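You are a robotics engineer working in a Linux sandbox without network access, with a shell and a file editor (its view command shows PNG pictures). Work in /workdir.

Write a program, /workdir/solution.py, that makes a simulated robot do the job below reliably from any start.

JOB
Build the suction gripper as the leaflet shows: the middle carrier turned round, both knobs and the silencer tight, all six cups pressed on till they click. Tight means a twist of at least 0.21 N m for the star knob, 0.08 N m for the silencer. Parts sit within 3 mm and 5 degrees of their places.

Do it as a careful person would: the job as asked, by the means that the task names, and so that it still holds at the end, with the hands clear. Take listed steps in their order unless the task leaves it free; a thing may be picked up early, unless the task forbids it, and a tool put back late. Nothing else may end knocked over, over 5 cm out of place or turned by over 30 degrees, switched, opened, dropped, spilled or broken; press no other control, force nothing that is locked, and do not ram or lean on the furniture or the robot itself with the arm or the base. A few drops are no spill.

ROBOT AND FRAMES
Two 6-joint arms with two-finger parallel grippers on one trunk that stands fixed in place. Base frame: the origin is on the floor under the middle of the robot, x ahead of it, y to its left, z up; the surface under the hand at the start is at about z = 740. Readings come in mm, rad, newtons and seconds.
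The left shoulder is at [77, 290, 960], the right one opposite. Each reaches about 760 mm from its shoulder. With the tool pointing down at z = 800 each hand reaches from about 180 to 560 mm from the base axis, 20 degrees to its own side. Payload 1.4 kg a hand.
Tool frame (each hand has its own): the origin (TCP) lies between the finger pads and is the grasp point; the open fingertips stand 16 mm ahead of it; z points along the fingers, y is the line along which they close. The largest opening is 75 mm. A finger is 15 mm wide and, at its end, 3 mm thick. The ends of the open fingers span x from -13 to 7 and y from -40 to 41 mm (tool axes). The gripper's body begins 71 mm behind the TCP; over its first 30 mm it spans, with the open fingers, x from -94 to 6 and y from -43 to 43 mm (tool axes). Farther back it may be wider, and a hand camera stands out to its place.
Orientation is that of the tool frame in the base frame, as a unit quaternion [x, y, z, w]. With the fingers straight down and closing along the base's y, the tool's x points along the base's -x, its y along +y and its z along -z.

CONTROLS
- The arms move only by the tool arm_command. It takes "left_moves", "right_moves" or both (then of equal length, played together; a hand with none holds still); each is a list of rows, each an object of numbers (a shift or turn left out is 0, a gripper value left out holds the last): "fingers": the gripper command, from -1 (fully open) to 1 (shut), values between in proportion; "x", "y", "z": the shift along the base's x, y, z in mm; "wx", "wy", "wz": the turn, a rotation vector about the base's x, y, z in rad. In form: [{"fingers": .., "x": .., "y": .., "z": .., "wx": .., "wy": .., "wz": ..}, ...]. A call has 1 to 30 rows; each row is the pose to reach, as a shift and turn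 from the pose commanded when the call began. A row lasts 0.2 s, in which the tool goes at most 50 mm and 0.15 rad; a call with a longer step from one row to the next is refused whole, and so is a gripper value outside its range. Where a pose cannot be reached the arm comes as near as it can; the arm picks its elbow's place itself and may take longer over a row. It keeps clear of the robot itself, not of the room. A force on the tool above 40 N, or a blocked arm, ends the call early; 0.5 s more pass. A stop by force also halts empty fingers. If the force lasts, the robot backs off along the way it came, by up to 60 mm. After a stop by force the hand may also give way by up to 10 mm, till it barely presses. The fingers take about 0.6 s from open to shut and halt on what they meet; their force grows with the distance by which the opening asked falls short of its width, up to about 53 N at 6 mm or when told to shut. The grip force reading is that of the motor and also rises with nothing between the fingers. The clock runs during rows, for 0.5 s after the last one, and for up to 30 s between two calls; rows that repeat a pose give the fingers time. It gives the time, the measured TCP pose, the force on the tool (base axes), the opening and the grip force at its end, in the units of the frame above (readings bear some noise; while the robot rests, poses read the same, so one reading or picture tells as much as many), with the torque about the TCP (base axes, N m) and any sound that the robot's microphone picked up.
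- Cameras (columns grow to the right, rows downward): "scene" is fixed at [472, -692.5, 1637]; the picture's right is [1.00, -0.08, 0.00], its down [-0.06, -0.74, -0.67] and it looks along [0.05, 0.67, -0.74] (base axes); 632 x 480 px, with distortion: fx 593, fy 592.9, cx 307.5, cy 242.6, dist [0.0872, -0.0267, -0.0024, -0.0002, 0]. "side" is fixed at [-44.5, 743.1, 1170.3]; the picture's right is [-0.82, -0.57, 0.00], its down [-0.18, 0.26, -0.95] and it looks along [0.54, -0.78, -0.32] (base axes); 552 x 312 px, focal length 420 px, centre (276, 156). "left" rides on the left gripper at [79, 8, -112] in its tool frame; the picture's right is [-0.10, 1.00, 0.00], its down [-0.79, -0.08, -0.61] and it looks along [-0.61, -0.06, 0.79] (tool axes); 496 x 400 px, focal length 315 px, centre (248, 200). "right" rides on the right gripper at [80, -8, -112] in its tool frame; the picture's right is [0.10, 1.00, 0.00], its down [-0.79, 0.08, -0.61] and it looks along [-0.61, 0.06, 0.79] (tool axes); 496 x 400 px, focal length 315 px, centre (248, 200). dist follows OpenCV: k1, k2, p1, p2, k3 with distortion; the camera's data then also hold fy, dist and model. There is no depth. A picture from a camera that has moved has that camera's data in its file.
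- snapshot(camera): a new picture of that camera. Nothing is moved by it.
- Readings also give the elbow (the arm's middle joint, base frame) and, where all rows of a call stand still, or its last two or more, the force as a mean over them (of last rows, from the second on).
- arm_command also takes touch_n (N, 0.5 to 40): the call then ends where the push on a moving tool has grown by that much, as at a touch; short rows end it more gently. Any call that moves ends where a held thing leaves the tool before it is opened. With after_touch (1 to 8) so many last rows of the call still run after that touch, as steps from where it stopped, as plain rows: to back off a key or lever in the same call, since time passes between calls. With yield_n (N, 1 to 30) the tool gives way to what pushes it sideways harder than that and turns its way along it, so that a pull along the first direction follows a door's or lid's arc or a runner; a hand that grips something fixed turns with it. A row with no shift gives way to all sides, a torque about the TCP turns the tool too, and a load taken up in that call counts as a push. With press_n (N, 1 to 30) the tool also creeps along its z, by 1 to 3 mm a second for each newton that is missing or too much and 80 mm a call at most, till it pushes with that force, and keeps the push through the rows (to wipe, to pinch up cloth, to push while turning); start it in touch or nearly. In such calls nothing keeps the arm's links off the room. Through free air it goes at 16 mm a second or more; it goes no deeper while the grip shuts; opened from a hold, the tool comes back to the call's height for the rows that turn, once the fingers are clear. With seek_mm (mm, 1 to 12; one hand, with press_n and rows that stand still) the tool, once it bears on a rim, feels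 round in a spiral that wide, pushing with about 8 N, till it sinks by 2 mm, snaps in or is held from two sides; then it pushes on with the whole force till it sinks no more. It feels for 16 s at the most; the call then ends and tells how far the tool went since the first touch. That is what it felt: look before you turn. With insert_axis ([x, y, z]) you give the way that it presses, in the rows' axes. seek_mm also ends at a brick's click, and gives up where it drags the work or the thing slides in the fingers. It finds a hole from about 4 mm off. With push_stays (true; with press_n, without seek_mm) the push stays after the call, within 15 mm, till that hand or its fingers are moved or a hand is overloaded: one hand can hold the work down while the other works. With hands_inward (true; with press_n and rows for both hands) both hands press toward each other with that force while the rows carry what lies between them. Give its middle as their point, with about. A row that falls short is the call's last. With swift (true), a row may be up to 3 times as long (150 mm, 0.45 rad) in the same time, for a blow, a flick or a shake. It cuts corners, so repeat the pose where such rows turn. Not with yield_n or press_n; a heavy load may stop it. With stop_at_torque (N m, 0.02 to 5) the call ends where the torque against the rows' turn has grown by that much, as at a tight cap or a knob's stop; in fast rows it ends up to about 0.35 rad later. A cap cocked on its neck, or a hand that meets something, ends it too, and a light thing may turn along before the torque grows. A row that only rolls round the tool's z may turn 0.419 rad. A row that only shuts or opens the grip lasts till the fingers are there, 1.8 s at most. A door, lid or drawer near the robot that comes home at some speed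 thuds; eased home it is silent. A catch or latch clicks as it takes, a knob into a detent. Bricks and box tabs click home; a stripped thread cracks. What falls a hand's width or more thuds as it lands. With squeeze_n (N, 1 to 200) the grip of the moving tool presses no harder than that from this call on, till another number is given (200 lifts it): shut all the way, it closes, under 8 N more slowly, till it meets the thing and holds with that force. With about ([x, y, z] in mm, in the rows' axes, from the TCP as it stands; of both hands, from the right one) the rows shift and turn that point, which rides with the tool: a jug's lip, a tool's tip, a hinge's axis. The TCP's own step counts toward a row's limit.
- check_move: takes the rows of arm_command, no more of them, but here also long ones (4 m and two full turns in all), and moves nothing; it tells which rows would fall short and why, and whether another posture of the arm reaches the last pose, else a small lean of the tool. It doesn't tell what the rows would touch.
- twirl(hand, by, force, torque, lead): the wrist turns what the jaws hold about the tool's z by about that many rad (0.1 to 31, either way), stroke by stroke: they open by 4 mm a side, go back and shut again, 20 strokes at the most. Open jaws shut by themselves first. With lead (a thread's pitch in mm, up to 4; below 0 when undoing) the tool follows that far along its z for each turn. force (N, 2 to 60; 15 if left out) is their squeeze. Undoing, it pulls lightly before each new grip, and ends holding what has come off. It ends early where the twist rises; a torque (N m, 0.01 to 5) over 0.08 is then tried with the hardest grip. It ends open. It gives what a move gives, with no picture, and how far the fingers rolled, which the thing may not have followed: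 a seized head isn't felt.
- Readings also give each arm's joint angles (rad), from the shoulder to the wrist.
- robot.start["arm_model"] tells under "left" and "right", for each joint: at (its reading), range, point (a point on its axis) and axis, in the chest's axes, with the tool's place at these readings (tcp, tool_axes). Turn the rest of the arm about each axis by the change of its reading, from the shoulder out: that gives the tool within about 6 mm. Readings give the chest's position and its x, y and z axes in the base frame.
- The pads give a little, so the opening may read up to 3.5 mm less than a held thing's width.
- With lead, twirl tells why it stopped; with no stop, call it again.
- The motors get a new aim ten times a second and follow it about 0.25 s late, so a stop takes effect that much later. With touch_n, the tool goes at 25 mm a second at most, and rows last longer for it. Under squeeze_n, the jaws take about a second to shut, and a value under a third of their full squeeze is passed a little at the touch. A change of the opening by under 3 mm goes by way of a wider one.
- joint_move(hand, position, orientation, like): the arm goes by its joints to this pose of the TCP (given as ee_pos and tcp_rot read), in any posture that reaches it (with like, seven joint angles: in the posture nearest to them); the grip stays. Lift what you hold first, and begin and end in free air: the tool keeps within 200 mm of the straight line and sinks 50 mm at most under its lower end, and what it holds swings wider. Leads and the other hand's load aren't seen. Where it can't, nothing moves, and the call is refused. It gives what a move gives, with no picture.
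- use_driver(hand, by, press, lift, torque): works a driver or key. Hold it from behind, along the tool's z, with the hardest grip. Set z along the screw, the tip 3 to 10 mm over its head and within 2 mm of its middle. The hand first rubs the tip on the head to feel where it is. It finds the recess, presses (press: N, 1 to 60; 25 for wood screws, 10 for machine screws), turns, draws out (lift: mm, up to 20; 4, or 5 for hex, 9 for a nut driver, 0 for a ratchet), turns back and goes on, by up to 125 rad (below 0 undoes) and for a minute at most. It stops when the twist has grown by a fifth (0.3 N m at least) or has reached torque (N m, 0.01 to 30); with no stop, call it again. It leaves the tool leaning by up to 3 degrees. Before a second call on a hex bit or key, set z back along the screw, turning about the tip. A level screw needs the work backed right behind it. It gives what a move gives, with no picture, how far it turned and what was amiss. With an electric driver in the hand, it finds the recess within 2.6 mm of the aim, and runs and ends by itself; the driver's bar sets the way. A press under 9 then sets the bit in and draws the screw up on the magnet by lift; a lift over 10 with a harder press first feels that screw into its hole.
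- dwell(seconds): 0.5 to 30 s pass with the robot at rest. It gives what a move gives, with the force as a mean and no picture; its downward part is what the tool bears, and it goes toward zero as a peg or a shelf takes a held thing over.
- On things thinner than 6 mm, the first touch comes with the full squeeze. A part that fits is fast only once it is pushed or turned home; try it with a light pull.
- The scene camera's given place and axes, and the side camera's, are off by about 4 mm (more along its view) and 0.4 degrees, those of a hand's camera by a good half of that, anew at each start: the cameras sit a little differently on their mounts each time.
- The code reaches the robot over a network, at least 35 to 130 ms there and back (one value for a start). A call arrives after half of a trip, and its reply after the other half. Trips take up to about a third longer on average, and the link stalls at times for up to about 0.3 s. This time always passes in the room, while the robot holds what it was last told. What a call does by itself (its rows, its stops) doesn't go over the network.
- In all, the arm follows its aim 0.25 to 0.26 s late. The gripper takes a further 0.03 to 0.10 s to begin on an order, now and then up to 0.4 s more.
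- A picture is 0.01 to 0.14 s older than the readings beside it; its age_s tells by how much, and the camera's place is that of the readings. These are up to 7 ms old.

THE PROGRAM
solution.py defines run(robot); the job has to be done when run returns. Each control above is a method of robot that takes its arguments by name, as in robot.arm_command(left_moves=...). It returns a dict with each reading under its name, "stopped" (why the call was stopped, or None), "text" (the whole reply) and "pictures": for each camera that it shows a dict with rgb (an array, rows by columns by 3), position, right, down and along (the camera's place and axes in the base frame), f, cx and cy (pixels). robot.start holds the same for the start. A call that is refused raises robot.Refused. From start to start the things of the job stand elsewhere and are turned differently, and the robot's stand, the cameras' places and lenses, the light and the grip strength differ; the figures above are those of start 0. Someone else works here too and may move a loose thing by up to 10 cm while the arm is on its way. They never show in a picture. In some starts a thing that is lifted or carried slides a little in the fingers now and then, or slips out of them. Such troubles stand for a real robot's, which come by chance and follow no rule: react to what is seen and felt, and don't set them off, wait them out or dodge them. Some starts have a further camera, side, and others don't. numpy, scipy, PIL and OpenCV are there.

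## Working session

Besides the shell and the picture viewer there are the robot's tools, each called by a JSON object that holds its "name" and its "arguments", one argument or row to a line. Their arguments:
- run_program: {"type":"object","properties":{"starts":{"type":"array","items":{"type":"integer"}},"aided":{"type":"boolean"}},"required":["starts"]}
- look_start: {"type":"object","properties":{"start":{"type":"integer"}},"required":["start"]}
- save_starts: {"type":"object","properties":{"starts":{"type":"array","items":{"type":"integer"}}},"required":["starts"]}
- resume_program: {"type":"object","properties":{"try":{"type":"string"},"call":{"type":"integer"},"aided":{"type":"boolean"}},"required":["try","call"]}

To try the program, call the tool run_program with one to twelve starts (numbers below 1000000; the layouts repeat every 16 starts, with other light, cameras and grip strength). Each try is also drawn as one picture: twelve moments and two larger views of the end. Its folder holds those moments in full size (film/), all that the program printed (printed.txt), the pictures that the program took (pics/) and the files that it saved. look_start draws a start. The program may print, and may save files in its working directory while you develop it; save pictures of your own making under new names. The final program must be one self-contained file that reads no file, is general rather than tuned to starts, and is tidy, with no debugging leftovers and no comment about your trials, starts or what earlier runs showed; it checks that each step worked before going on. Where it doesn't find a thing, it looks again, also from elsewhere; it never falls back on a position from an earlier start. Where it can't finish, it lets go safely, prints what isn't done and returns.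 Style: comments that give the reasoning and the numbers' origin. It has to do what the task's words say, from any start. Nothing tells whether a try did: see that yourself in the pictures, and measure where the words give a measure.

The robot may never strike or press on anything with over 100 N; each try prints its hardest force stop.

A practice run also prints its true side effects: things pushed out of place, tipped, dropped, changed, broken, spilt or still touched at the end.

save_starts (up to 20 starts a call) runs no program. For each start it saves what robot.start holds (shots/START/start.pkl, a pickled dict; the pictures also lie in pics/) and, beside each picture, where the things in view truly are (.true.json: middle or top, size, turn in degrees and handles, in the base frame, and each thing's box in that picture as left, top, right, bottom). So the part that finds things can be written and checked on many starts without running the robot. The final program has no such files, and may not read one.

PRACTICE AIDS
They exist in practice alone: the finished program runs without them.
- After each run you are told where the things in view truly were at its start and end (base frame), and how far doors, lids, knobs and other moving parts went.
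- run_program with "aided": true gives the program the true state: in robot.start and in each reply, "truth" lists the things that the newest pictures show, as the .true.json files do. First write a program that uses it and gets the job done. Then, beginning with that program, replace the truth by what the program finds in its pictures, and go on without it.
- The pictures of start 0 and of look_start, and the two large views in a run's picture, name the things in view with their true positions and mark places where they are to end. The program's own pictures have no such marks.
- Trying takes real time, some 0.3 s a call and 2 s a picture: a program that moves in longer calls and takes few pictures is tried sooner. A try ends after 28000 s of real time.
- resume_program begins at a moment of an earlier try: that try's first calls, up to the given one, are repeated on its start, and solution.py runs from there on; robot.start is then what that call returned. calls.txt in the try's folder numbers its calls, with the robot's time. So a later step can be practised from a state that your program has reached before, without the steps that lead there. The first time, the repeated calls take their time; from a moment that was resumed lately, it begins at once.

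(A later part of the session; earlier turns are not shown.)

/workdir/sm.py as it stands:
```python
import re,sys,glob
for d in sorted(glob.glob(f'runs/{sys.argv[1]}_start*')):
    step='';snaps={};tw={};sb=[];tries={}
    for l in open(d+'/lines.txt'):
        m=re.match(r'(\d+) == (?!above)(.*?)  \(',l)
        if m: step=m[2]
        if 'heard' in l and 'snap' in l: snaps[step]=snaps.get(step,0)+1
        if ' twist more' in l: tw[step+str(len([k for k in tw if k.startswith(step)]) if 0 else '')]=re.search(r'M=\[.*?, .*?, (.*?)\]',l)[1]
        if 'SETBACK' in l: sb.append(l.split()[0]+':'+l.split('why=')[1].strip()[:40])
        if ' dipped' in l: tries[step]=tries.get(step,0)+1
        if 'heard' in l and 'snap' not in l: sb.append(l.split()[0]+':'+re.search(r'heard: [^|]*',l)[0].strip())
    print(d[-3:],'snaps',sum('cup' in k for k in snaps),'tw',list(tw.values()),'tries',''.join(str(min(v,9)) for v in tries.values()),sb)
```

{"name": "run_program", "arguments": {
  "starts": [300,301,302,303,304,305,306,307,308,309,310,311],
  "aided": false
}}

```text
start 300: the program ran to its end; ended at 1835 s after 945 calls; force stops 0; side effects: none; picture: runs/030_start300/film.png
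truly, at the start (base frame, mm): cup carrier middle [372.0, 85.0, 766.0], turned 15.0 degrees; cup carrier middle [515.0, 249.0, 766.0], turned -31.0 degrees; cup carrier middle [409.0, 351.0, 766.0], turned 21.0 degrees; clamp bar middle [619.0, 300.0, 746.0], turned -90.0 degrees; large suction cup middle [473.0, -133.0, 762.0], turned -82.0 degrees; small suction cup middle [426.0, -140.0, 759.0], turned -82.0 degrees; large suction cup middle [480.0, -178.0, 762.0], turned -82.0 degrees; small suction cup middle [433.0, -185.0, 759.0], turned -82.0 degrees; large suction cup middle [487.0, -222.0, 762.0], turned -82.0 degrees; small suction cup middle [439.0, -229.0, 759.0], turned -82.0 degrees; star knob middle [548.0, -168.0, 751.0], turned -80.0 degrees; star knob middle [632.0, -82.0, 751.0], turned -104.0 degrees; silencer middle [640.0, -255.0, 762.0], turned -75.0 degrees; peg board middle [456.0, -181.0, 748.0], turned -82.0 degrees
truly, at the end (base frame, mm): cup carrier middle [500.0, -21.0, 826.0], turned 0.0 degrees; cup carrier middle [500.0, 30.0, 825.0], turned 180.0 degrees; cup carrier middle [500.0, 81.0, 825.0], turned 0.0 degrees; clamp bar middle [499.0, 30.0, 822.0], turned -90.0 degrees; large suction cup middle [539.0, 30.0, 838.0], turned -32.0 degrees; small suction cup middle [539.0, 81.0, 853.0], turned -38.0 degrees; large suction cup middle [461.0, 81.0, 838.0], turned 10.0 degrees; small suction cup middle [539.0, -21.0, 854.0], turned -38.0 degrees; large suction cup middle [461.0, -21.0, 838.0], turned -38.0 degrees; small suction cup middle [461.0, 30.0, 854.0], turned -47.0 degrees; star knob middle [500.0, -60.0, 839.0], turned -36.0 degrees; star knob middle [500.0, 120.0, 839.0], turned 92.0 degrees; silencer middle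 [597.0, 30.0, 823.0], turned -47.0 degrees; peg board middle [458.0, -180.0, 748.0], turned -81.0 degrees
Setback: the left arm was stopped: stopped in row 7 (left hand): the held thing left the tool; the commanded pose is now the measured one.
The suction gripper is built.

start 301: the program ran to its end; ended at 2021 s after 1015 calls; force stops 0; side effects: none; picture: runs/030_start301/film.png
truly, at the start (base frame, mm): cup carrier middle [468.0, 225.0, 766.0], turned -10.0 degrees; cup carrier middle [440.0, 285.0, 766.0], turned -13.0 degrees; cup carrier middle [424.0, 369.0, 766.0], turned 11.0 degrees; clamp bar middle [606.0, 174.0, 746.0], turned -57.0 degrees; large suction cup middle [441.0, -114.0, 762.0], turned -53.0 degrees; small suction cup middle [402.0, -142.0, 759.0], turned -53.0 degrees; large suction cup middle [468.0, -150.0, 762.0], turned -53.0 degrees; small suction cup middle [429.0, -179.0, 759.0], turned -53.0 degrees; large suction cup middle [495.0, -186.0, 762.0], turned -53.0 degrees; small suction cup middle [456.0, -215.0, 759.0], turned -53.0 degrees; star knob middle [610.0, -39.0, 751.0], turned -121.0 degrees; star knob middle [630.0, -183.0, 751.0], turned -58.0 degrees; silencer middle [603.0, -276.0, 762.0], turned -90.0 degrees; peg board middle [448.0, -164.0, 748.0], turned -53.0 degrees
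truly, at the end (base frame, mm): cup carrier middle [500.0, 30.0, 825.0], turned 180.0 degrees; cup carrier middle [500.0, -21.0, 825.0], turned 0.0 degrees; cup carrier middle [500.0, 80.0, 825.0], turned 0.0 degrees; clamp bar middle [500.0, 30.0, 822.0], turned -90.0 degrees; large suction cup middle [539.0, 30.0, 838.0], turned -71.0 degrees; small suction cup middle [539.0, 80.0, 854.0], turned -12.0 degrees; large suction cup middle [461.0, -21.0, 838.0], turned -32.0 degrees; small suction cup middle [539.0, -21.0, 854.0], turned -36.0 degrees; large suction cup middle [461.0, 80.0, 838.0], turned -103.0 degrees; small suction cup middle [461.0, 30.0, 854.0], turned 1.0 degrees; star knob middle [500.0, 120.0, 839.0], turned -147.0 degrees; star knob middle [500.0, -60.0, 839.0], turned -18.0 degrees; silencer middle [597.0, 30.0, 823.0], turned -55.0 degrees; peg board middle [449.0, -160.0, 748.0], turned -53.0 degrees
The suction gripper is built.

start 302: the program ran to its end; ended at 2069 s after 938 calls; force stops 0; side effects: none; picture: runs/030_start302/film.png
truly, at the start (base frame, mm): cup carrier middle [447.0, 166.0, 766.0], turned 38.0 degrees; cup carrier middle [510.0, 275.0, 766.0], turned 28.0 degrees; cup carrier middle [442.0, 375.0, 766.0], turned 24.0 degrees; clamp bar middle [603.0, 265.0, 746.0], turned -90.0 degrees; large suction cup middle [421.0, -133.0, 762.0], turned -113.0 degrees; small suction cup middle [377.0, -115.0, 759.0], turned -113.0 degrees; large suction cup middle [404.0, -175.0, 762.0], turned -113.0 degrees; small suction cup middle [360.0, -156.0, 759.0], turned -113.0 degrees; large suction cup middle [387.0, -216.0, 762.0], turned -113.0 degrees; small suction cup middle [343.0,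 -198.0, 759.0], turned -113.0 degrees; star knob middle [568.0, -137.0, 751.0], turned -86.0 degrees; star knob middle [639.0, -184.0, 751.0], turned -75.0 degrees; silencer middle [646.0, -285.0, 762.0], turned -72.0 degrees; peg board middle [382.0, -165.0, 748.0], turned -113.0 degrees
truly, at the end (base frame, mm): cup carrier middle [500.0, 80.0, 825.0], turned 0.0 degrees; cup carrier middle [500.0, -21.0, 825.0], turned 0.0 degrees; cup carrier middle [500.0, 30.0, 825.0], turned -180.0 degrees; clamp bar middle [499.0, 30.0, 822.0], turned -90.0 degrees; large suction cup middle [461.0, 80.0, 838.0], turned -64.0 degrees; small suction cup middle [539.0, 80.0, 853.0], turned -45.0 degrees; large suction cup middle [461.0, -21.0, 838.0], turned -75.0 degrees; small suction cup middle [539.0, -21.0, 854.0], turned -87.0 degrees; large suction cup middle [539.0, 30.0, 838.0], turned -135.0 degrees; small suction cup middle [461.0, 30.0, 854.0], turned -110.0 degrees; star knob middle [500.0, -60.0, 839.0], turned -43.0 degrees; star knob middle [500.0, 120.0, 839.0], turned 166.0 degrees; silencer middle [597.0, 30.0, 823.0], turned -25.0 degrees; peg board middle [385.0, -165.0, 748.0], turned -112.0 degrees
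Setback: the left arm was stopped: stopped in row 17 (left hand): the held thing left the tool; the commanded pose is now the measured one.
Setback: the left arm was stopped: stopped in row 23 (left hand): the held thing left the tool; the commanded pose is now the measured one.
Setback: the clamp bar has slipped out of the fingers.
Setback: the clamp bar is not where it was.
Setback: no clamp bar is within reach.
The suction gripper is built.

start 303: the program ran to its end; ended at 1854 s after 927 calls; force stops 0; side effects: none; picture: runs/030_start303/film.png
truly, at the start (base frame, mm): cup carrier middle [508.0, 160.0, 766.0], turned -2.0 degrees; cup carrier middle [415.0, 237.0, 766.0], turned -41.0 degrees; cup carrier middle [414.0, 331.0, 766.0], turned -14.0 degrees; clamp bar middle [533.0, 305.0, 746.0], turned -108.0 degrees; large suction cup middle [442.0, -131.0, 762.0], turned -121.0 degrees; small suction cup middle [401.0, -106.0, 759.0], turned -121.0 degrees; large suction cup middle [419.0, -169.0, 762.0], turned -121.0 degrees; small suction cup middle [378.0, -144.0, 759.0], turned -121.0 degrees; large suction cup middle [395.0, -208.0, 762.0], turned -121.0 degrees; small suction cup middle [354.0, -183.0, 759.0], turned -121.0 degrees; star knob middle [544.0, -100.0, 751.0], turned -70.0 degrees; star knob middle [581.0, -236.0, 751.0], turned -99.0 degrees; silencer middle [482.0, -320.0, 762.0], turned -88.0 degrees; peg board middle [398.0, -157.0, 748.0], turned -121.0 degrees
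truly, at the end (base frame, mm): cup carrier middle [500.0, 80.0, 825.0], turned 0.0 degrees; cup carrier middle [500.0, -21.0, 825.0], turned 0.0 degrees; cup carrier middle [500.0, 30.0, 825.0], turned 180.0 degrees; clamp bar middle [499.0, 30.0, 822.0], turned 90.0 degrees; large suction cup middle [461.0, -21.0, 838.0], turned -131.0 degrees; small suction cup middle [461.0, 30.0, 854.0], turned -58.0 degrees; large suction cup middle [539.0, 30.0, 838.0], turned -135.0 degrees; small suction cup middle [539.0, 80.0, 853.0], turned -102.0 degrees; large suction cup middle [461.0, 81.0, 838.0], turned -140.0 degrees; small suction cup middle [539.0, -21.0, 854.0], turned -112.0 degrees; star knob middle [500.0, 120.0, 839.0], turned 32.0 degrees; star knob middle [500.0, -60.0, 839.0], turned -104.0 degrees; silencer middle [597.0, 30.0, 823.0], turned -32.0 degrees; peg board middle [403.0, -159.0, 748.0], turned -120.0 degrees
The suction gripper is built.

start 304: the program ran to its end; ended at 1860 s after 950 calls; force stops 0; side effects: none; picture: runs/030_start304/film.png
truly, at the start (base frame, mm): cup carrier middle [486.0, 157.0, 766.0], turned 10.0 degrees; cup carrier middle [448.0, 229.0, 766.0], turned -22.0 degrees; cup carrier middle [408.0, 332.0, 766.0], turned 17.0 degrees; clamp bar middle [540.0, 316.0, 746.0], turned -83.0 degrees; large suction cup middle [442.0, -176.0, 762.0], turned -92.0 degrees; small suction cup middle [394.0, -174.0, 759.0], turned -92.0 degrees; large suction cup middle [440.0, -221.0, 762.0], turned -92.0 degrees; small suction cup middle [392.0, -219.0, 759.0], turned -92.0 degrees; large suction cup middle [439.0, -266.0, 762.0], turned -92.0 degrees; small suction cup middle [391.0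, -264.0, 759.0], turned -92.0 degrees; star knob middle [539.0, -184.0, 751.0], turned -99.0 degrees; star knob middle [568.0, -117.0, 751.0], turned -106.0 degrees; silencer middle [671.0, -294.0, 762.0], turned -81.0 degrees; peg board middle [416.0, -220.0, 748.0], turned -92.0 degrees
truly, at the end (base frame, mm): cup carrier middle [500.0, 80.0, 825.0], turned 0.0 degrees; cup carrier middle [500.0, 30.0, 825.0], turned 180.0 degrees; cup carrier middle [500.0, -21.0, 825.0], turned 0.0 degrees; clamp bar middle [499.0, 30.0, 822.0], turned 90.0 degrees; large suction cup middle [461.0, -21.0, 838.0], turned -57.0 degrees; small suction cup middle [539.0, 81.0, 853.0], turned -57.0 degrees; large suction cup middle [539.0, 30.0, 838.0], turned -137.0 degrees; small suction cup middle [461.0, 30.0, 854.0], turned -53.0 degrees; large suction cup middle [461.0, 80.0, 838.0], turned -142.0 degrees; small suction cup middle [539.0, -21.0, 854.0], turned -56.0 degrees; star knob middle [500.0, -60.0, 839.0], turned -80.0 degrees; star knob middle [500.0, 120.0, 839.0], turned 171.0 degrees; silencer middle [597.0, 30.0, 823.0], turned -109.0 degrees; peg board middle [415.0, -218.0, 748.0], turned -93.0 degrees
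Setback: the star knob is not where it was.
The suction gripper is built.

start 305: the program ran to its end; ended at 1988 s after 968 calls; force stops 0; side effects: none; picture: runs/030_start305/film.png
truly, at the start (base frame, mm): cup carrier middle [465.0, 194.0, 766.0], turned -30.0 degrees; cup carrier middle [487.0, 280.0, 766.0], turned -8.0 degrees; cup carrier middle [416.0, 335.0, 766.0], turned -9.0 degrees; clamp bar middle [609.0, 301.0, 746.0], turned -76.0 degrees; large suction cup middle [497.0, -130.0, 762.0], turned -120.0 degrees; small suction cup middle [455.0, -106.0, 759.0], turned -120.0 degrees; large suction cup middle [475.0, -169.0, 762.0], turned -120.0 degrees; small suction cup middle [433.0, -145.0, 759.0], turned -120.0 degrees; large suction cup middle [452.0, -208.0, 762.0], turned -120.0 degrees; small suction cup middle [411.0, -184.0, 759.0], turned -120.0 degrees; star knob middle [581.0, -54.0, 751.0], turned -127.0 degrees; star knob middle [654.0, -146.0, 751.0], turned -41.0 degrees; silencer middle [613.0, -218.0, 762.0], turned -93.0 degrees; peg board middle [454.0, -157.0, 748.0], turned -120.0 degrees
truly, at the end (base frame, mm): cup carrier middle [500.0, -21.0, 825.0], turned 0.0 degrees; cup carrier middle [500.0, 80.0, 825.0], turned 0.0 degrees; cup carrier middle [500.0, 30.0, 825.0], turned 180.0 degrees; clamp bar middle [500.0, 30.0, 822.0], turned -90.0 degrees; large suction cup middle [461.0, -21.0, 838.0], turned -22.0 degrees; small suction cup middle [539.0, -21.0, 854.0], turned -150.0 degrees; large suction cup middle [539.0, 30.0, 838.0], turned -140.0 degrees; small suction cup middle [539.0, 80.0, 853.0], turned -102.0 degrees; large suction cup middle [461.0, 80.0, 838.0],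 turned -126.0 degrees; small suction cup middle [461.0, 30.0, 854.0], turned -73.0 degrees; star knob middle [500.0, 120.0, 839.0], turned -79.0 degrees; star knob middle [500.0, -60.0, 839.0], turned -15.0 degrees; silencer middle [597.0, 30.0, 823.0], turned -69.0 degrees; peg board middle [455.0, -156.0, 748.0], turned -121.0 degrees
Setback: the left arm was stopped: stopped in row 9 (left hand): the held thing left the tool; the commanded pose is now the measured one.
The suction gripper is built.

start 306: the program ran to its end; ended at 1860 s after 945 calls; force stops 0; side effects: none; picture: runs/030_start306/film.png
truly, at the start (base frame, mm): cup carrier middle [369.0, 161.0, 766.0], turned -4.0 degrees; cup carrier middle [377.0, 264.0, 766.0], turned 23.0 degrees; cup carrier middle [462.0, 339.0, 766.0], turned 9.0 degrees; clamp bar middle [568.0, 270.0, 746.0], turned -98.0 degrees; large suction cup middle [376.0, -93.0, 762.0], turned -56.0 degrees; small suction cup middle [336.0, -120.0, 759.0], turned -56.0 degrees; large suction cup middle [401.0, -130.0, 762.0], turned -56.0 degrees; small suction cup middle [361.0, -157.0, 759.0], turned -56.0 degrees; large suction cup middle [426.0, -167.0, 762.0], turned -56.0 degrees; small suction cup middle [387.0, -194.0, 759.0], turned -56.0 degrees; star knob middle [620.0, -96.0, 751.0], turned -121.0 degrees; star knob middle [696.0, -215.0, 751.0], turned -51.0 degrees; silencer middle [700.0, -292.0, 762.0], turned -113.0 degrees; peg board middle [381.0, -144.0, 748.0], turned -56.0 degrees
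truly, at the end (base frame, mm): cup carrier middle [500.0, 30.0, 825.0], turned 179.0 degrees; cup carrier middle [500.0, 80.0, 825.0], turned 0.0 degrees; cup carrier middle [500.0, -21.0, 825.0], turned 0.0 degrees; clamp bar middle [499.0, 29.0, 822.0], turned -90.0 degrees; large suction cup middle [461.0, 80.0, 838.0], turned -26.0 degrees; small suction cup middle [461.0, 30.0, 854.0], turned -92.0 degrees; large suction cup middle [539.0, 29.0, 838.0], turned -21.0 degrees; small suction cup middle [539.0, 80.0, 853.0], turned 1.0 degrees; large suction cup middle [461.0, -20.0, 838.0], turned -19.0 degrees; small suction cup middle [539.0, -21.0, 854.0], turned -28.0 degrees; star knob middle [500.0, -60.0, 839.0], turned -91.0 degrees; star knob middle [500.0, 120.0, 839.0], turned 166.0 degrees; silencer middle [597.0, 30.0, 823.0], turned -127.0 degrees; peg board middle [381.0, -142.0, 748.0], turned -56.0 degrees
The suction gripper is built.

start 307: the program ran to its end; ended at 1940 s after 932 calls; force stops 0; side effects: none; picture: runs/030_start307/film.png
truly, at the start (base frame, mm): cup carrier middle [488.0, 165.0, 766.0], turned -2.0 degrees; cup carrier middle [416.0, 227.0, 766.0], turned 24.0 degrees; cup carrier middle [418.0, 349.0, 766.0], turned -8.0 degrees; clamp bar middle [610.0, 219.0, 746.0], turned -93.0 degrees; large suction cup middle [416.0, -143.0, 762.0], turned -82.0 degrees; small suction cup middle [369.0, -149.0, 759.0], turned -82.0 degrees; large suction cup middle [423.0, -187.0, 762.0], turned -82.0 degrees; small suction cup middle [375.0, -194.0, 759.0], turned -82.0 degrees; large suction cup middle [429.0, -232.0, 762.0], turned -82.0 degrees; small suction cup middle [381.0, -238.0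, 759.0], turned -82.0 degrees; star knob middle [505.0, -141.0, 751.0], turned -98.0 degrees; star knob middle [573.0, -243.0, 751.0], turned -106.0 degrees; silencer middle [470.0, -334.0, 762.0], turned -83.0 degrees; peg board middle [399.0, -191.0, 748.0], turned -82.0 degrees
truly, at the end (base frame, mm): cup carrier middle [500.0, 80.0, 825.0], turned 0.0 degrees; cup carrier middle [500.0, -21.0, 825.0], turned 0.0 degrees; cup carrier middle [500.0, 30.0, 825.0], turned 180.0 degrees; clamp bar middle [499.0, 29.0, 822.0], turned -90.0 degrees; large suction cup middle [461.0, 80.0, 838.0], turned -35.0 degrees; small suction cup middle [539.0, 80.0, 853.0], turned -22.0 degrees; large suction cup middle [461.0, -20.0, 838.0], turned -45.0 degrees; small suction cup middle [461.0, 30.0, 854.0], turned -44.0 degrees; large suction cup middle [539.0, 30.0, 838.0], turned -144.0 degrees; small suction cup middle [539.0, -21.0, 854.0], turned -52.0 degrees; star knob middle [500.0, -60.0, 839.0], turned -62.0 degrees; star knob middle [500.0, 120.0, 839.0], turned 58.0 degrees; silencer middle [597.0, 30.0, 823.0], turned 55.0 degrees; peg board middle [399.0, -189.0, 748.0], turned -83.0 degrees
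The suction gripper is built.

start 308: the program ran to its end; ended at 1865 s after 894 calls; force stops 0; side effects: none; picture: runs/030_start308/film.png
truly, at the start (base frame, mm): cup carrier middle [442.0, 168.0, 766.0], turned 25.0 degrees; cup carrier middle [392.0, 249.0, 766.0], turned 24.0 degrees; cup carrier middle [457.0, 374.0, 766.0], turned 18.0 degrees; clamp bar middle [573.0, 310.0, 746.0], turned -67.0 degrees; large suction cup middle [396.0, -155.0, 762.0], turned -53.0 degrees; small suction cup middle [358.0, -184.0, 759.0], turned -53.0 degrees; large suction cup middle [423.0, -192.0, 762.0], turned -53.0 degrees; small suction cup middle [384.0, -220.0, 759.0], turned -53.0 degrees; large suction cup middle [450.0, -228.0, 762.0], turned -53.0 degrees; small suction cup middle [411.0, -256.0, 759.0], turned -53.0 degrees; star knob middle [600.0, -73.0, 751.0], turned -69.0 degrees; star knob middle [673.0, -217.0, 751.0], turned -80.0 degrees; silencer middle [617.0, -196.0, 762.0], turned -58.0 degrees; peg board middle [404.0, -206.0, 748.0], turned -53.0 degrees
truly, at the end (base frame, mm): cup carrier middle [500.0, 80.0, 825.0], turned 0.0 degrees; cup carrier middle [500.0, 30.0, 825.0], turned 180.0 degrees; cup carrier middle [500.0, -20.0, 825.0], turned 0.0 degrees; clamp bar middle [499.0, 29.0, 822.0], turned -90.0 degrees; large suction cup middle [461.0, 80.0, 838.0], turned -24.0 degrees; small suction cup middle [539.0, 80.0, 853.0], turned 14.0 degrees; large suction cup middle [539.0, 30.0, 838.0], turned 40.0 degrees; small suction cup middle [461.0, 30.0, 854.0], turned -36.0 degrees; large suction cup middle [461.0, -20.0, 838.0], turned -23.0 degrees; small suction cup middle [539.0, -20.0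, 854.0], turned -30.0 degrees; star knob middle [500.0, 120.0, 839.0], turned -56.0 degrees; star knob middle [500.0, -60.0, 839.0], turned -61.0 degrees; silencer middle [597.0, 30.0, 823.0], turned 43.0 degrees; peg board middle [400.0, -203.0, 748.0], turned -54.0 degrees
The suction gripper is built.

start 309: the program ran to its end; ended at 1834 s after 924 calls; force stops 0; side effects: none; picture: runs/030_start309/film.png
truly, at the start (base frame, mm): cup carrier middle [508.0, 205.0, 766.0], turned 7.0 degrees; cup carrier middle [482.0, 289.0, 766.0], turned 2.0 degrees; cup carrier middle [462.0, 362.0, 766.0], turned -24.0 degrees; clamp bar middle [633.0, 197.0, 746.0], turned -91.0 degrees; large suction cup middle [518.0, -112.0, 762.0], turned -112.0 degrees; small suction cup middle [474.0, -94.0, 759.0], turned -112.0 degrees; large suction cup middle [501.0, -154.0, 762.0], turned -112.0 degrees; small suction cup middle [457.0, -136.0, 759.0], turned -112.0 degrees; large suction cup middle [484.0, -196.0, 762.0], turned -112.0 degrees; small suction cup middle [440.0, -177.0, 759.0], turned -112.0 degrees; star knob middle [606.0, -86.0, 751.0], turned -92.0 degrees; star knob middle [610.0, -155.0, 751.0], turned -77.0 degrees; silencer middle [471.0, -297.0, 762.0], turned -81.0 degrees; peg board middle [479.0, -145.0, 748.0], turned -112.0 degrees
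truly, at the end (base frame, mm): cup carrier middle [500.0, -21.0, 825.0], turned 0.0 degrees; cup carrier middle [500.0, 30.0, 825.0], turned 180.0 degrees; cup carrier middle [500.0, 80.0, 825.0], turned 0.0 degrees; clamp bar middle [499.0, 30.0, 822.0], turned -90.0 degrees; large suction cup middle [461.0, -21.0, 838.0], turned -178.0 degrees; small suction cup middle [539.0, -21.0, 854.0], turned -159.0 degrees; large suction cup middle [539.0, 30.0, 838.0], turned -151.0 degrees; small suction cup middle [539.0, 80.0, 853.0], turned -113.0 degrees; large suction cup middle [461.0, 80.0, 838.0], turned -140.0 degrees; small suction cup middle [461.0, 30.0, 854.0], turned -71.0 degrees; star knob middle [500.0, 120.0, 839.0], turned 113.0 degrees; star knob middle [500.0, -60.0, 839.0], turned -47.0 degrees; silencer middle [597.0, 30.0, 823.0], turned -45.0 degrees; peg board middle [480.0, -143.0, 748.0], turned -112.0 degrees
Setback: no clamp bar is within reach.
The suction gripper is built.

start 310: the program ran to its end; ended at 1750 s after 886 calls; force stops 0; side effects: none; picture: runs/030_start310/film.png
truly, at the start (base frame, mm): cup carrier middle [429.0, 187.0, 766.0], turned 35.0 degrees; cup carrier middle [413.0, 264.0, 766.0], turned -6.0 degrees; cup carrier middle [514.0, 383.0, 766.0], turned 7.0 degrees; clamp bar middle [586.0, 222.0, 746.0], turned -88.0 degrees; large suction cup middle [454.0, -93.0, 762.0], turned -95.0 degrees; small suction cup middle [407.0, -89.0, 759.0], turned -95.0 degrees; large suction cup middle [450.0, -138.0, 762.0], turned -95.0 degrees; small suction cup middle [402.0, -134.0, 759.0], turned -95.0 degrees; large suction cup middle [446.0, -183.0, 762.0], turned -95.0 degrees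; small suction cup middle [398.0, -179.0, 759.0], turned -95.0 degrees; star knob middle [612.0, -65.0, 751.0], turned -104.0 degrees; star knob middle [532.0, -179.0, 751.0], turned -56.0 degrees; silencer middle [553.0, -311.0, 762.0], turned -74.0 degrees; peg board middle [426.0, -136.0, 748.0], turned -95.0 degrees
truly, at the end (base frame, mm): cup carrier middle [500.0, 30.0, 825.0], turned -180.0 degrees; cup carrier middle [500.0, -21.0, 825.0], turned 0.0 degrees; cup carrier middle [500.0, 80.0, 825.0], turned 0.0 degrees; clamp bar middle [500.0, 30.0, 822.0], turned -90.0 degrees; large suction cup middle [461.0, -21.0, 838.0], turned -131.0 degrees; small suction cup middle [539.0, 80.0, 854.0], turned -53.0 degrees; large suction cup middle [539.0, 30.0, 838.0], turned -137.0 degrees; small suction cup middle [461.0, 30.0, 854.0], turned -56.0 degrees; large suction cup middle [461.0, 80.0, 838.0], turned -140.0 degrees; small suction cup middle [539.0, -21.0, 854.0], turned -72.0 degrees; star knob middle [500.0, 120.0, 839.0], turned 108.0 degrees; star knob middle [500.0, -60.0, 839.0], turned -61.0 degrees; silencer middle [597.0, 30.0, 823.0], turned -63.0 degrees; peg board middle [427.0, -135.0, 748.0], turned -95.0 degrees
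The suction gripper is built.

start 311: the program ran to its end; ended at 1875 s after 897 calls; force stops 0; side effects: none; picture: runs/030_start311/film.png
truly, at the start (base frame, mm): cup carrier middle [432.0, 151.0, 766.0], turned -16.0 degrees; cup carrier middle [364.0, 233.0, 766.0], turned -16.0 degrees; cup carrier middle [521.0, 292.0, 766.0], turned 21.0 degrees; clamp bar middle [614.0, 232.0, 746.0], turned -87.0 degrees; large suction cup middle [388.0, -67.0, 762.0], turned -62.0 degrees; small suction cup middle [346.0, -89.0, 759.0], turned -62.0 degrees; large suction cup middle [409.0, -107.0, 762.0], turned -62.0 degrees; small suction cup middle [367.0, -129.0, 759.0], turned -62.0 degrees; large suction cup middle [430.0, -147.0, 762.0], turned -62.0 degrees; small suction cup middle [387.0, -169.0, 759.0], turned -62.0 degrees; star knob middle [689.0, -150.0, 751.0], turned -91.0 degrees; star knob middle [635.0, -153.0, 751.0], turned -104.0 degrees; silencer middle [615.0, -323.0, 762.0], turned -60.0 degrees; peg board middle [388.0, -118.0, 748.0], turned -62.0 degrees
truly, at the end (base frame, mm): cup carrier middle [500.0, 80.0, 825.0], turned 0.0 degrees; cup carrier middle [500.0, -21.0, 826.0], turned 0.0 degrees; cup carrier middle [500.0, 30.0, 825.0], turned -180.0 degrees; clamp bar middle [500.0, 30.0, 822.0], turned -90.0 degrees; large suction cup middle [539.0, 30.0, 838.0], turned -81.0 degrees; small suction cup middle [461.0, 30.0, 854.0], turned -114.0 degrees; large suction cup middle [461.0, 80.0, 838.0], turned 0.0 degrees; small suction cup middle [539.0, 80.0, 854.0], turned 2.0 degrees; large suction cup middle [461.0, -21.0, 838.0], turned -14.0 degrees; small suction cup middle [539.0, -21.0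, 854.0], turned -35.0 degrees; star knob middle [500.0, 120.0, 839.0], turned 157.0 degrees; star knob middle [500.0, -60.0, 839.0], turned -59.0 degrees; silencer middle [597.0, 30.0, 823.0], turned -48.0 degrees; peg board middle [388.0, -116.0, 748.0], turned -63.0 degrees
Setback: the clamp bar is not where it was.
The suction gripper is built.
```

```bash
cd /workdir; cp solution.py solution_final_030.py; ls runs/030_start302 | head; head -c 900 runs/030_start302/calls.txt; echo; grep -c "" runs/030_start302/calls.txt; grep -i -m5 "snap[^s]\|click\|thud\|crack" runs/030_start302/calls.txt | cut -c1-300; cat runs/030_start302/printed.txt | cut -c1-200
```

```text
calls.txt
film
film.png
pics
printed.txt
solution.py
1 0.9 s joint_move
2 2.5 s joint_move
3 2.6 s snapshot
4 12.2 s snapshot
5 17.9 s arm_command
6 18.0 s snapshot
7 22.4 s arm_command
8 22.5 s snapshot
9 29.6 s arm_command
10 29.8 s snapshot
11 33.9 s arm_command
12 34.1 s snapshot
13 37.8 s arm_command
14 38.0 s snapshot
15 38.4 s snapshot
16 44.1 s arm_command
17 49.1 s arm_command
18 49.2 s snapshot
19 53.9 s arm_command
20 54.0 s snapshot
21 60.9 s arm_command
22 61.0 s snapshot
23 65.1 s arm_command
24 65.3 s snapshot
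25 68.8 s arm_command
26 69.0 s snapshot
27 73.8 s arm_command
28 77.9 s arm_command
29 78.0 s snapshot
30 87.0 s arm_command
31 90.5 s arm_command
32 90.7 s snapshot
33 93.6 s arm_command
34 93.8 s snapshot
35 95.9 s arm_command
36 97.0 s arm_command
37 99.0 s arm_command
38 99.2 s snapshot
39 105.9 s arm_command
40 106.0 s snapshot
41 108.8 s arm_command
42 109.0 s snapshot
43 111.4 s arm_command
44 112.5 s arm_comma
938
Setback: the left arm was stopped: stopped in row 17 (left hand): the held thing left the tool; the commanded pose is now the measured one.
Setback: the left arm was stopped: stopped in row 23 (left hand): the held thing left the tool; the commanded pose is now the measured one.
Setback: the clamp bar has slipped out of the fingers.
Setback: the clamp bar is not where it was.
Setback: no clamp bar is within reach.
The suction gripper is built.
```

View /workdir/runs/030_start302/film.png

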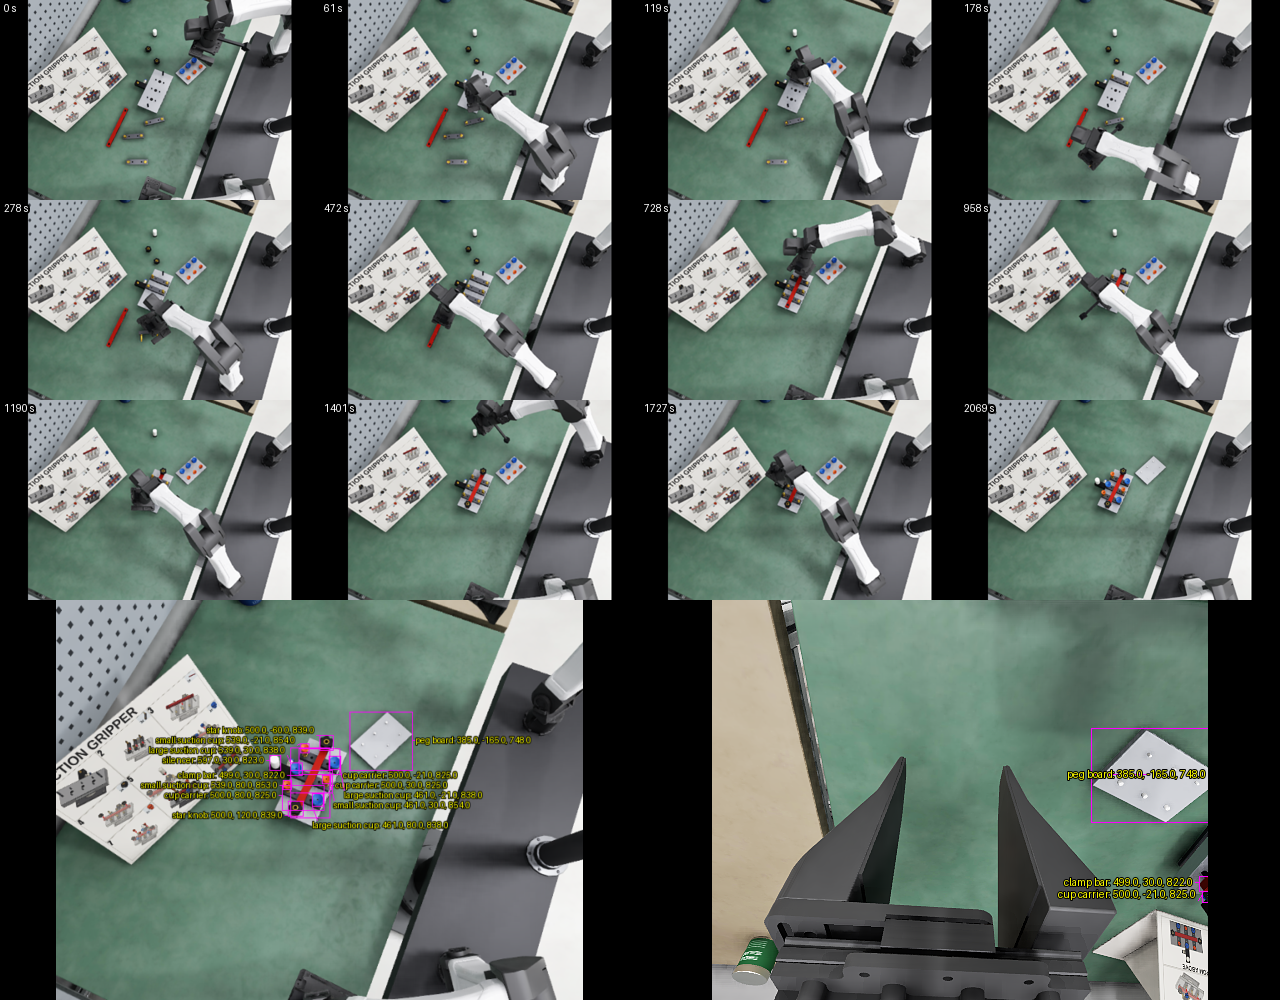

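View /workdir/start0/pics/000_scene.png

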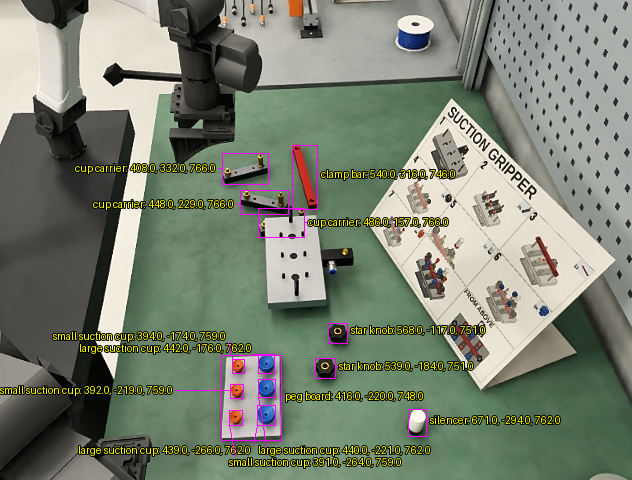

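```bash
cd /workdir; for s in 300 302 305; do echo $s; ls runs/030_start$s/pics | grep scene.png | tr '\n' ' '; echo; done; ls runs/030_start302/pics | grep png | sed -n 14,110p | tr '\n' ' '; cat sh.py | head -30
```

```text
300
000_scene.png 003_scene.png 147_scene.png 
302
000_scene.png 003_scene.png 132_scene.png 133_scene.png 157_scene.png 202_scene.png 218_scene.png 235_scene.png 
305
000_scene.png 003_scene.png 052_scene.png 053_scene.png 
026_left.png 029_left.png 031_left.png 034_left.png 038_right.png 042_left.png 045_left.png 050_left.png 053_left.png 055_left.png 063_left.png 067_left.png 071_left.png 074_left.png 076_left.png 081_left.png 085_left.png 093_left.png 095_left.png 100_left.png 102_left.png 105_left.png 110_left.png 115_left.png 118_left.png 120_left.png 125_left.png 132_scene.png 133_scene.png 135_left.png 137_left.png 140_left.png 144_left.png 146_left.png 150_left.png 157_scene.png 159_left.png 161_left.png 163_left.png 166_left.png 168_left.png 172_left.png 174_left.png 176_left.png 182_left.png 186_left.png 190_left.png 192_left.png 197_left.png 202_scene.png 204_left.png 206_left.png 208_left.png 211_left.png 213_left.png 218_scene.png 220_left.png 222_left.png 224_left.png 227_left.png 235_scene.png 237_left.png 239_left.png 243_left.png 245_left.png 247_left.png 256_left.png 260_left.png 264_right.png 266_right.png 270_right.png 272_right.png 274_right.png 282_right.png 288_right.png 290_right.png 292_right.png 294_right.png 300_right.png 309_right.png 317_right.png 326_right.png 334_right.png 343_right.png 351_right.png 360_right.png 368_right.png 377_right.png 382_right.png 384_right.png 390_right.png 392_right.png 395_right.png 402_right.png 407_right.png 410_left.png 412_left.png """sh.py [-r] [-a] run:call ... : overlays of the (first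, or -a all) fits noted for those picture calls"""
from show import *
a=[x for x in sys.argv[1:] if x[0]!='-'];Ls={};ims=[];s=1.6 if len(a)<3 else 1.25 if len(a)<7 else .95
for x in a:
    run,c=x.split(':');run=run if '_' in run else run[:3]+'_start'+run[4:];c=int(c)
    if run not in Ls: Ls[run]=load(run)
    L=Ls[run];v,items=view_of(L,c)
    if '-a' not in sys.argv: items=[(globals()[n['items'][0][0]],n['items'][0][1]) for n in L if n.get('pic') and n['pic'][0]==c and n['items'] and n['items'][0][0] in globals()]
    im=draw(v,[] if '-r' in sys.argv else [(sh,T,[]) for sh,T in items],s)
    if v.size[0]!=496: im=cv2.resize(im,(round(496*s),round(400*s)))
    cv2.putText(im,x,(3,16),0,.6,(0,255,255),2);ims.append(im)
mont(ims,'v/a.png',2 if len(ims) in(2,4) else min(4 if len(ims)>6 else 3,len(ims)))
```

```bash
cd /workdir; cat > mm.py <<'E'
"""mm.py RUNDIR name ... : montage of a run's pictures"""
import sys,cv2,numpy as np,glob
d=glob.glob('runs/%s_start%s'%tuple(sys.argv[1].split('.')))[0]
ims=[]
for c in sys.argv[2:]:
    f=glob.glob(d+'/pics/%03d_*.png'%int(c))[0];im=cv2.resize(cv2.imread(f),(400,320),interpolation=cv2.INTER_AREA)
    cv2.putText(im,c,(3,18),0,.6,(0,255,255),2);ims.append(im)
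n=4
while len(ims)%n: ims.append(ims[0]*0)
cv2.imwrite('v/a.png',np.vstack([np.hstack(ims[i:i+n]) for i in range(0,len(ims),n)]))
E
python3 mm.py 030.302 120 125 133 135 150 157 190 192 197 202 213 218; sed -n '124,133p;149,157p;196,202p' runs/030_start302/calls.txt | tr '\n' ';'
```

```text
124 331.5 s arm_command;125 332.5 s arm_command;126 335.0 s arm_command;127 340.3 s arm_command;128 340.4 s snapshot;129 348.2 s arm_command;130 348.4 s snapshot;131 352.8 s arm_command;132 352.9 s snapshot;133 356.4 s arm_command;149 394.6 s arm_command;150 395.6 s arm_command;151 395.8 s snapshot;152 399.1 s arm_command;153 400.1 s arm_command;154 402.6 s arm_command;155 402.8 s snapshot;156 412.1 s arm_command;157 413.0 s arm_command;196 539.8 s arm_command;197 540.9 s arm_command;198 541.9 s arm_command;199 544.4 s arm_command;200 548.5 s arm_command;201 548.7 s snapshot;202 556.0 s arm_command;
```

View /workdir/v/a.png

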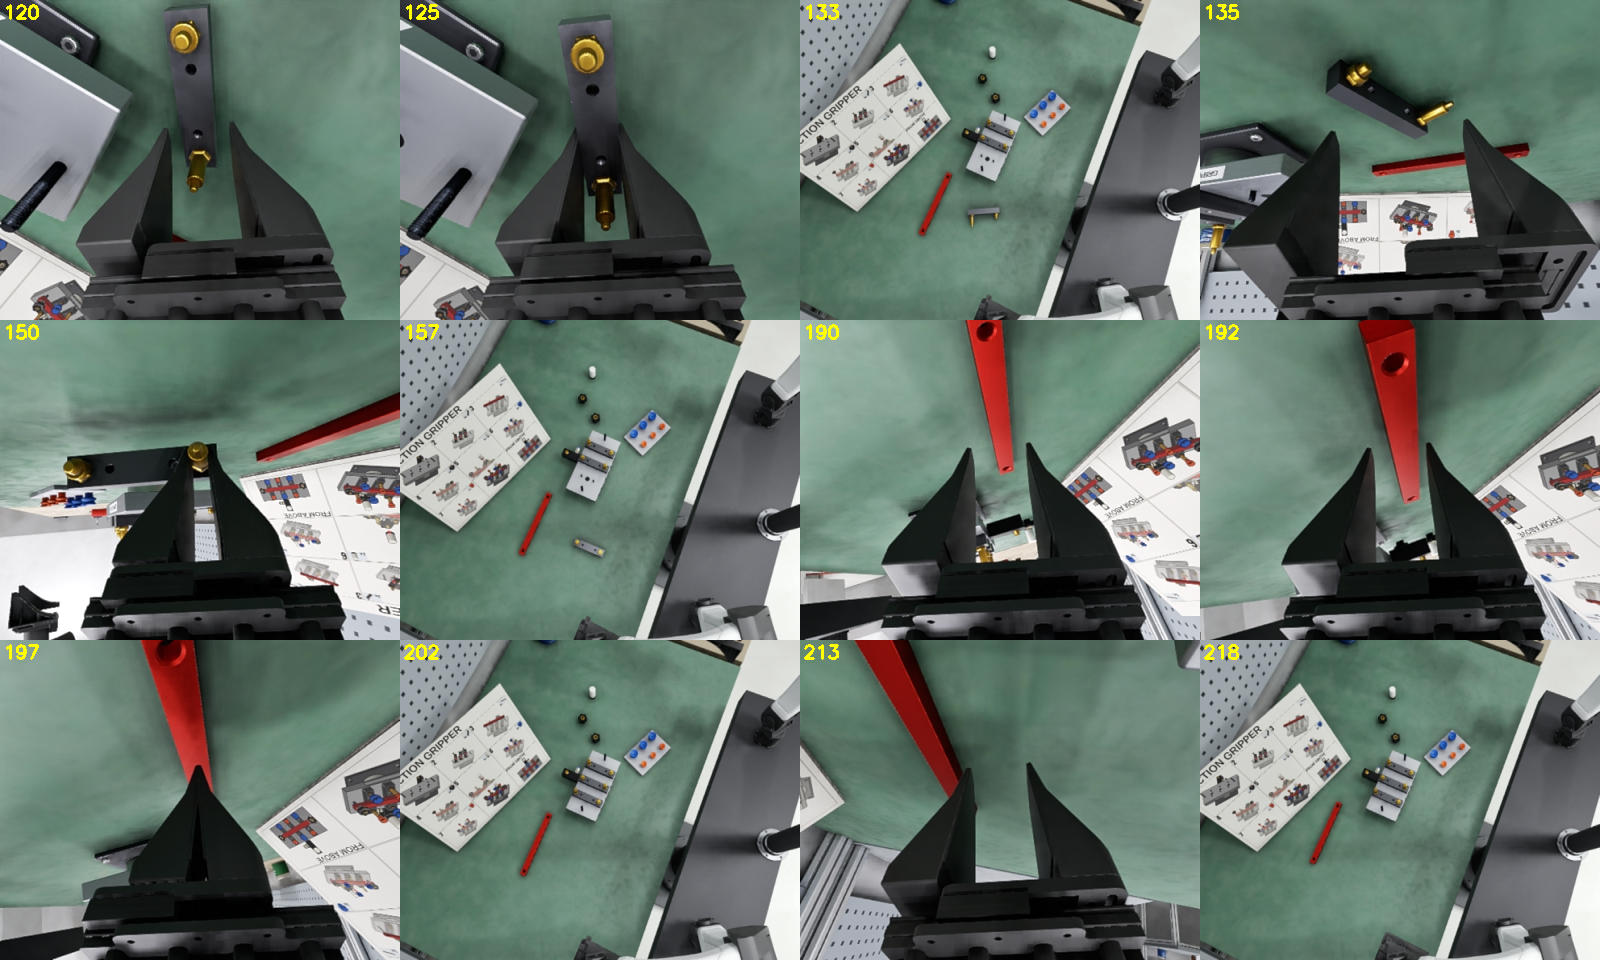

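```bash
cd /workdir; python3 mm.py 030.302 204 206 208 211 213 220 222 224 227 235 237 239; sed -n '200,240p' runs/030_start302/calls.txt | cut -d' ' -f1,2,4 | tr '\n' ';'
```

```text
200 548.5 arm_command;201 548.7 snapshot;202 556.0 arm_command;203 556.1 snapshot;204 558.9 arm_command;205 559.1 snapshot;206 562.0 arm_command;207 563.0 arm_command;208 565.1 arm_command;209 565.3 snapshot;210 571.2 arm_command;211 571.3 snapshot;212 575.7 arm_command;213 575.8 snapshot;214 579.5 arm_command;215 580.6 arm_command;216 581.6 arm_command;217 582.7 arm_command;218 584.8 arm_command;219 588.0 arm_command;220 589.1 arm_command;221 589.3 snapshot;222 593.0 arm_command;223 594.1 arm_command;224 596.5 arm_command;225 596.7 snapshot;226 606.1 arm_command;227 610.4 arm_command;228 610.6 snapshot;229 613.1 arm_command;230 613.3 snapshot;231 615.2 arm_command;232 616.3 arm_command;233 618.3 arm_command;234 618.5 snapshot;235 622.5 arm_command;236 622.7 snapshot;237 626.8 arm_command;238 627.0 snapshot;239 630.2 arm_command;240 631.3 arm_command;
```

View /workdir/v/a.png

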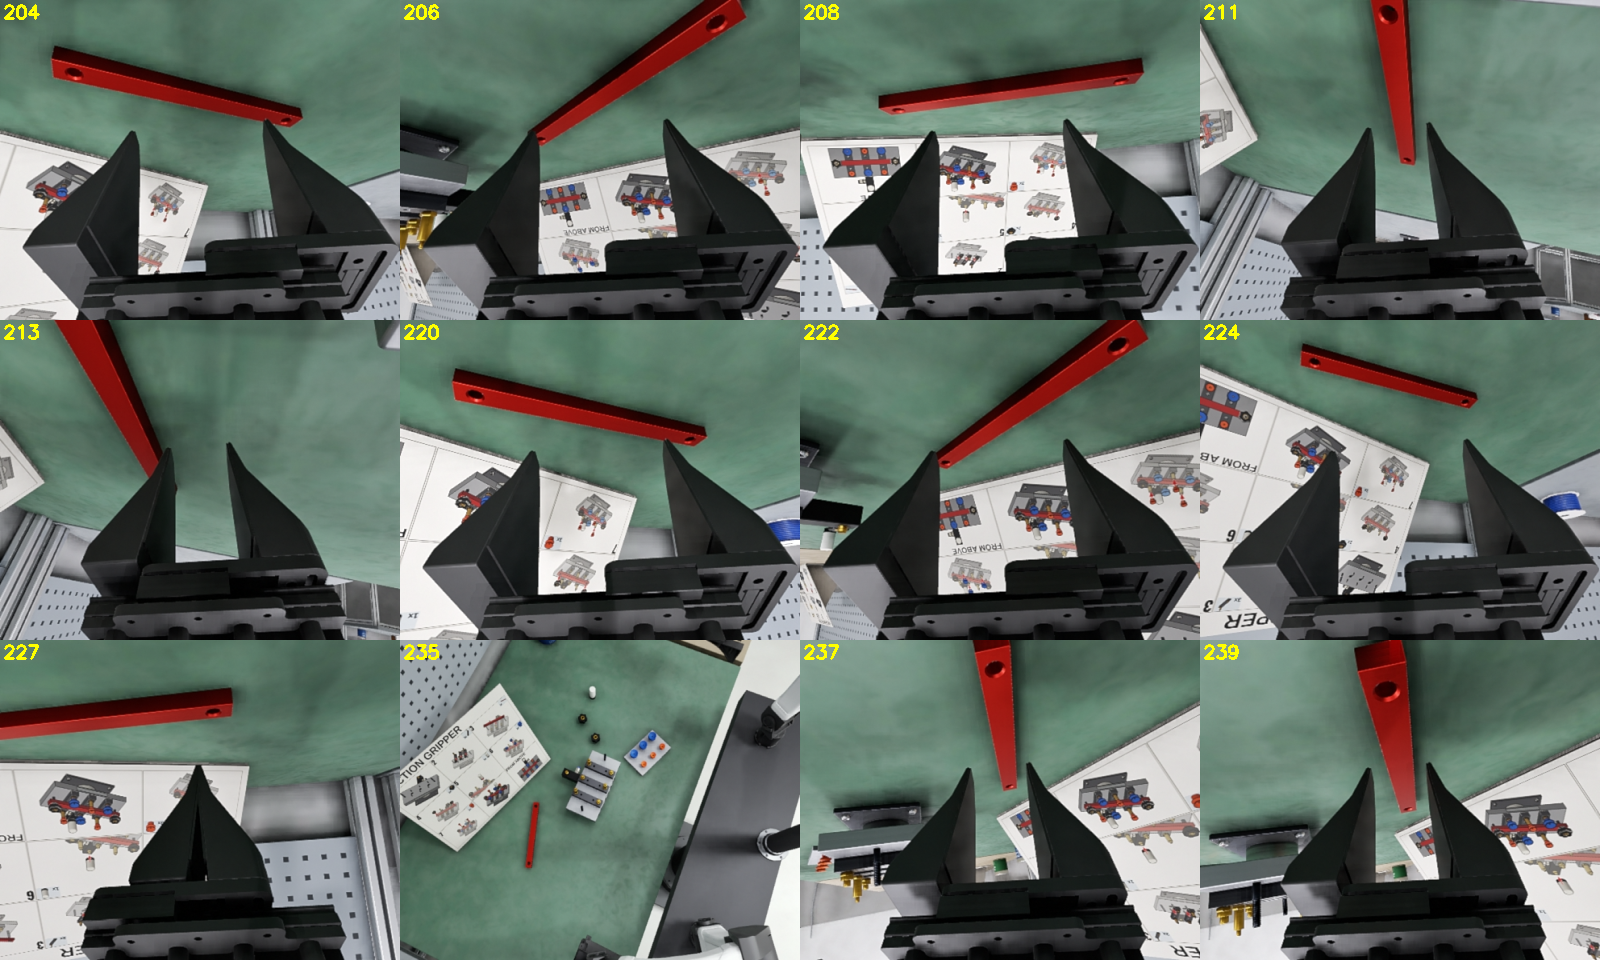

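```bash
cd /workdir; rm -rf src_old8; cp -r src src_old8; cat ed.py; grep -n "tight\|range(6)\|is built" src/m8_job.py; grep -n "self.thing, self.clicked" src/m6_plan.py; grep -n "stroke\|tight" src/z_dev.py sm.py
```

```text
def sub(f,a,b,n=1):
    f='/workdir/src/'+[x for x in __import__('os').listdir('/workdir/src') if x.startswith(f)][0] if '/' not in f and '.' not in f else f
    s=open(f).read(); assert s.count(a)>=1,(f,a); assert n==0 or s.count(a)==1,(f,a,s.count(a)); open(f,'w').write(s.replace(a,b))
def between(f,a,b,new):
    f='/workdir/src/'+[x for x in __import__('os').listdir('/workdir/src') if x.startswith(f)][0]
    s=open(f).read(); i=s.index(a); j=s.index(b,i) if b else len(s); open(f,'w').write(s[:i]+new+s[j:])
147:        """Turns a part down its thread stroke by stroke, till it is tight or only so many mm are left."""
171:            heading, tight = self.stroke(arm, slot, T, axis, start, end, lowest < .8, 3. * (height > slot.thread - .6))
174:            if tight and height < 1.5:
178:        raise Setback('the %s does not get tight' % slot.name)
182:        """One clockwise stroke: the heading that it ends at, and whether the part has come tight.
226:        for tries in range(6):
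251:                yield 'tighten the ' + screwed.name, self.screw, screwed
261:        print('Not done: %s.' % ', '.join(step[0] for step in steps) if steps else 'The suction gripper is built.')
15:        self.thing, self.clicked = None, False
```

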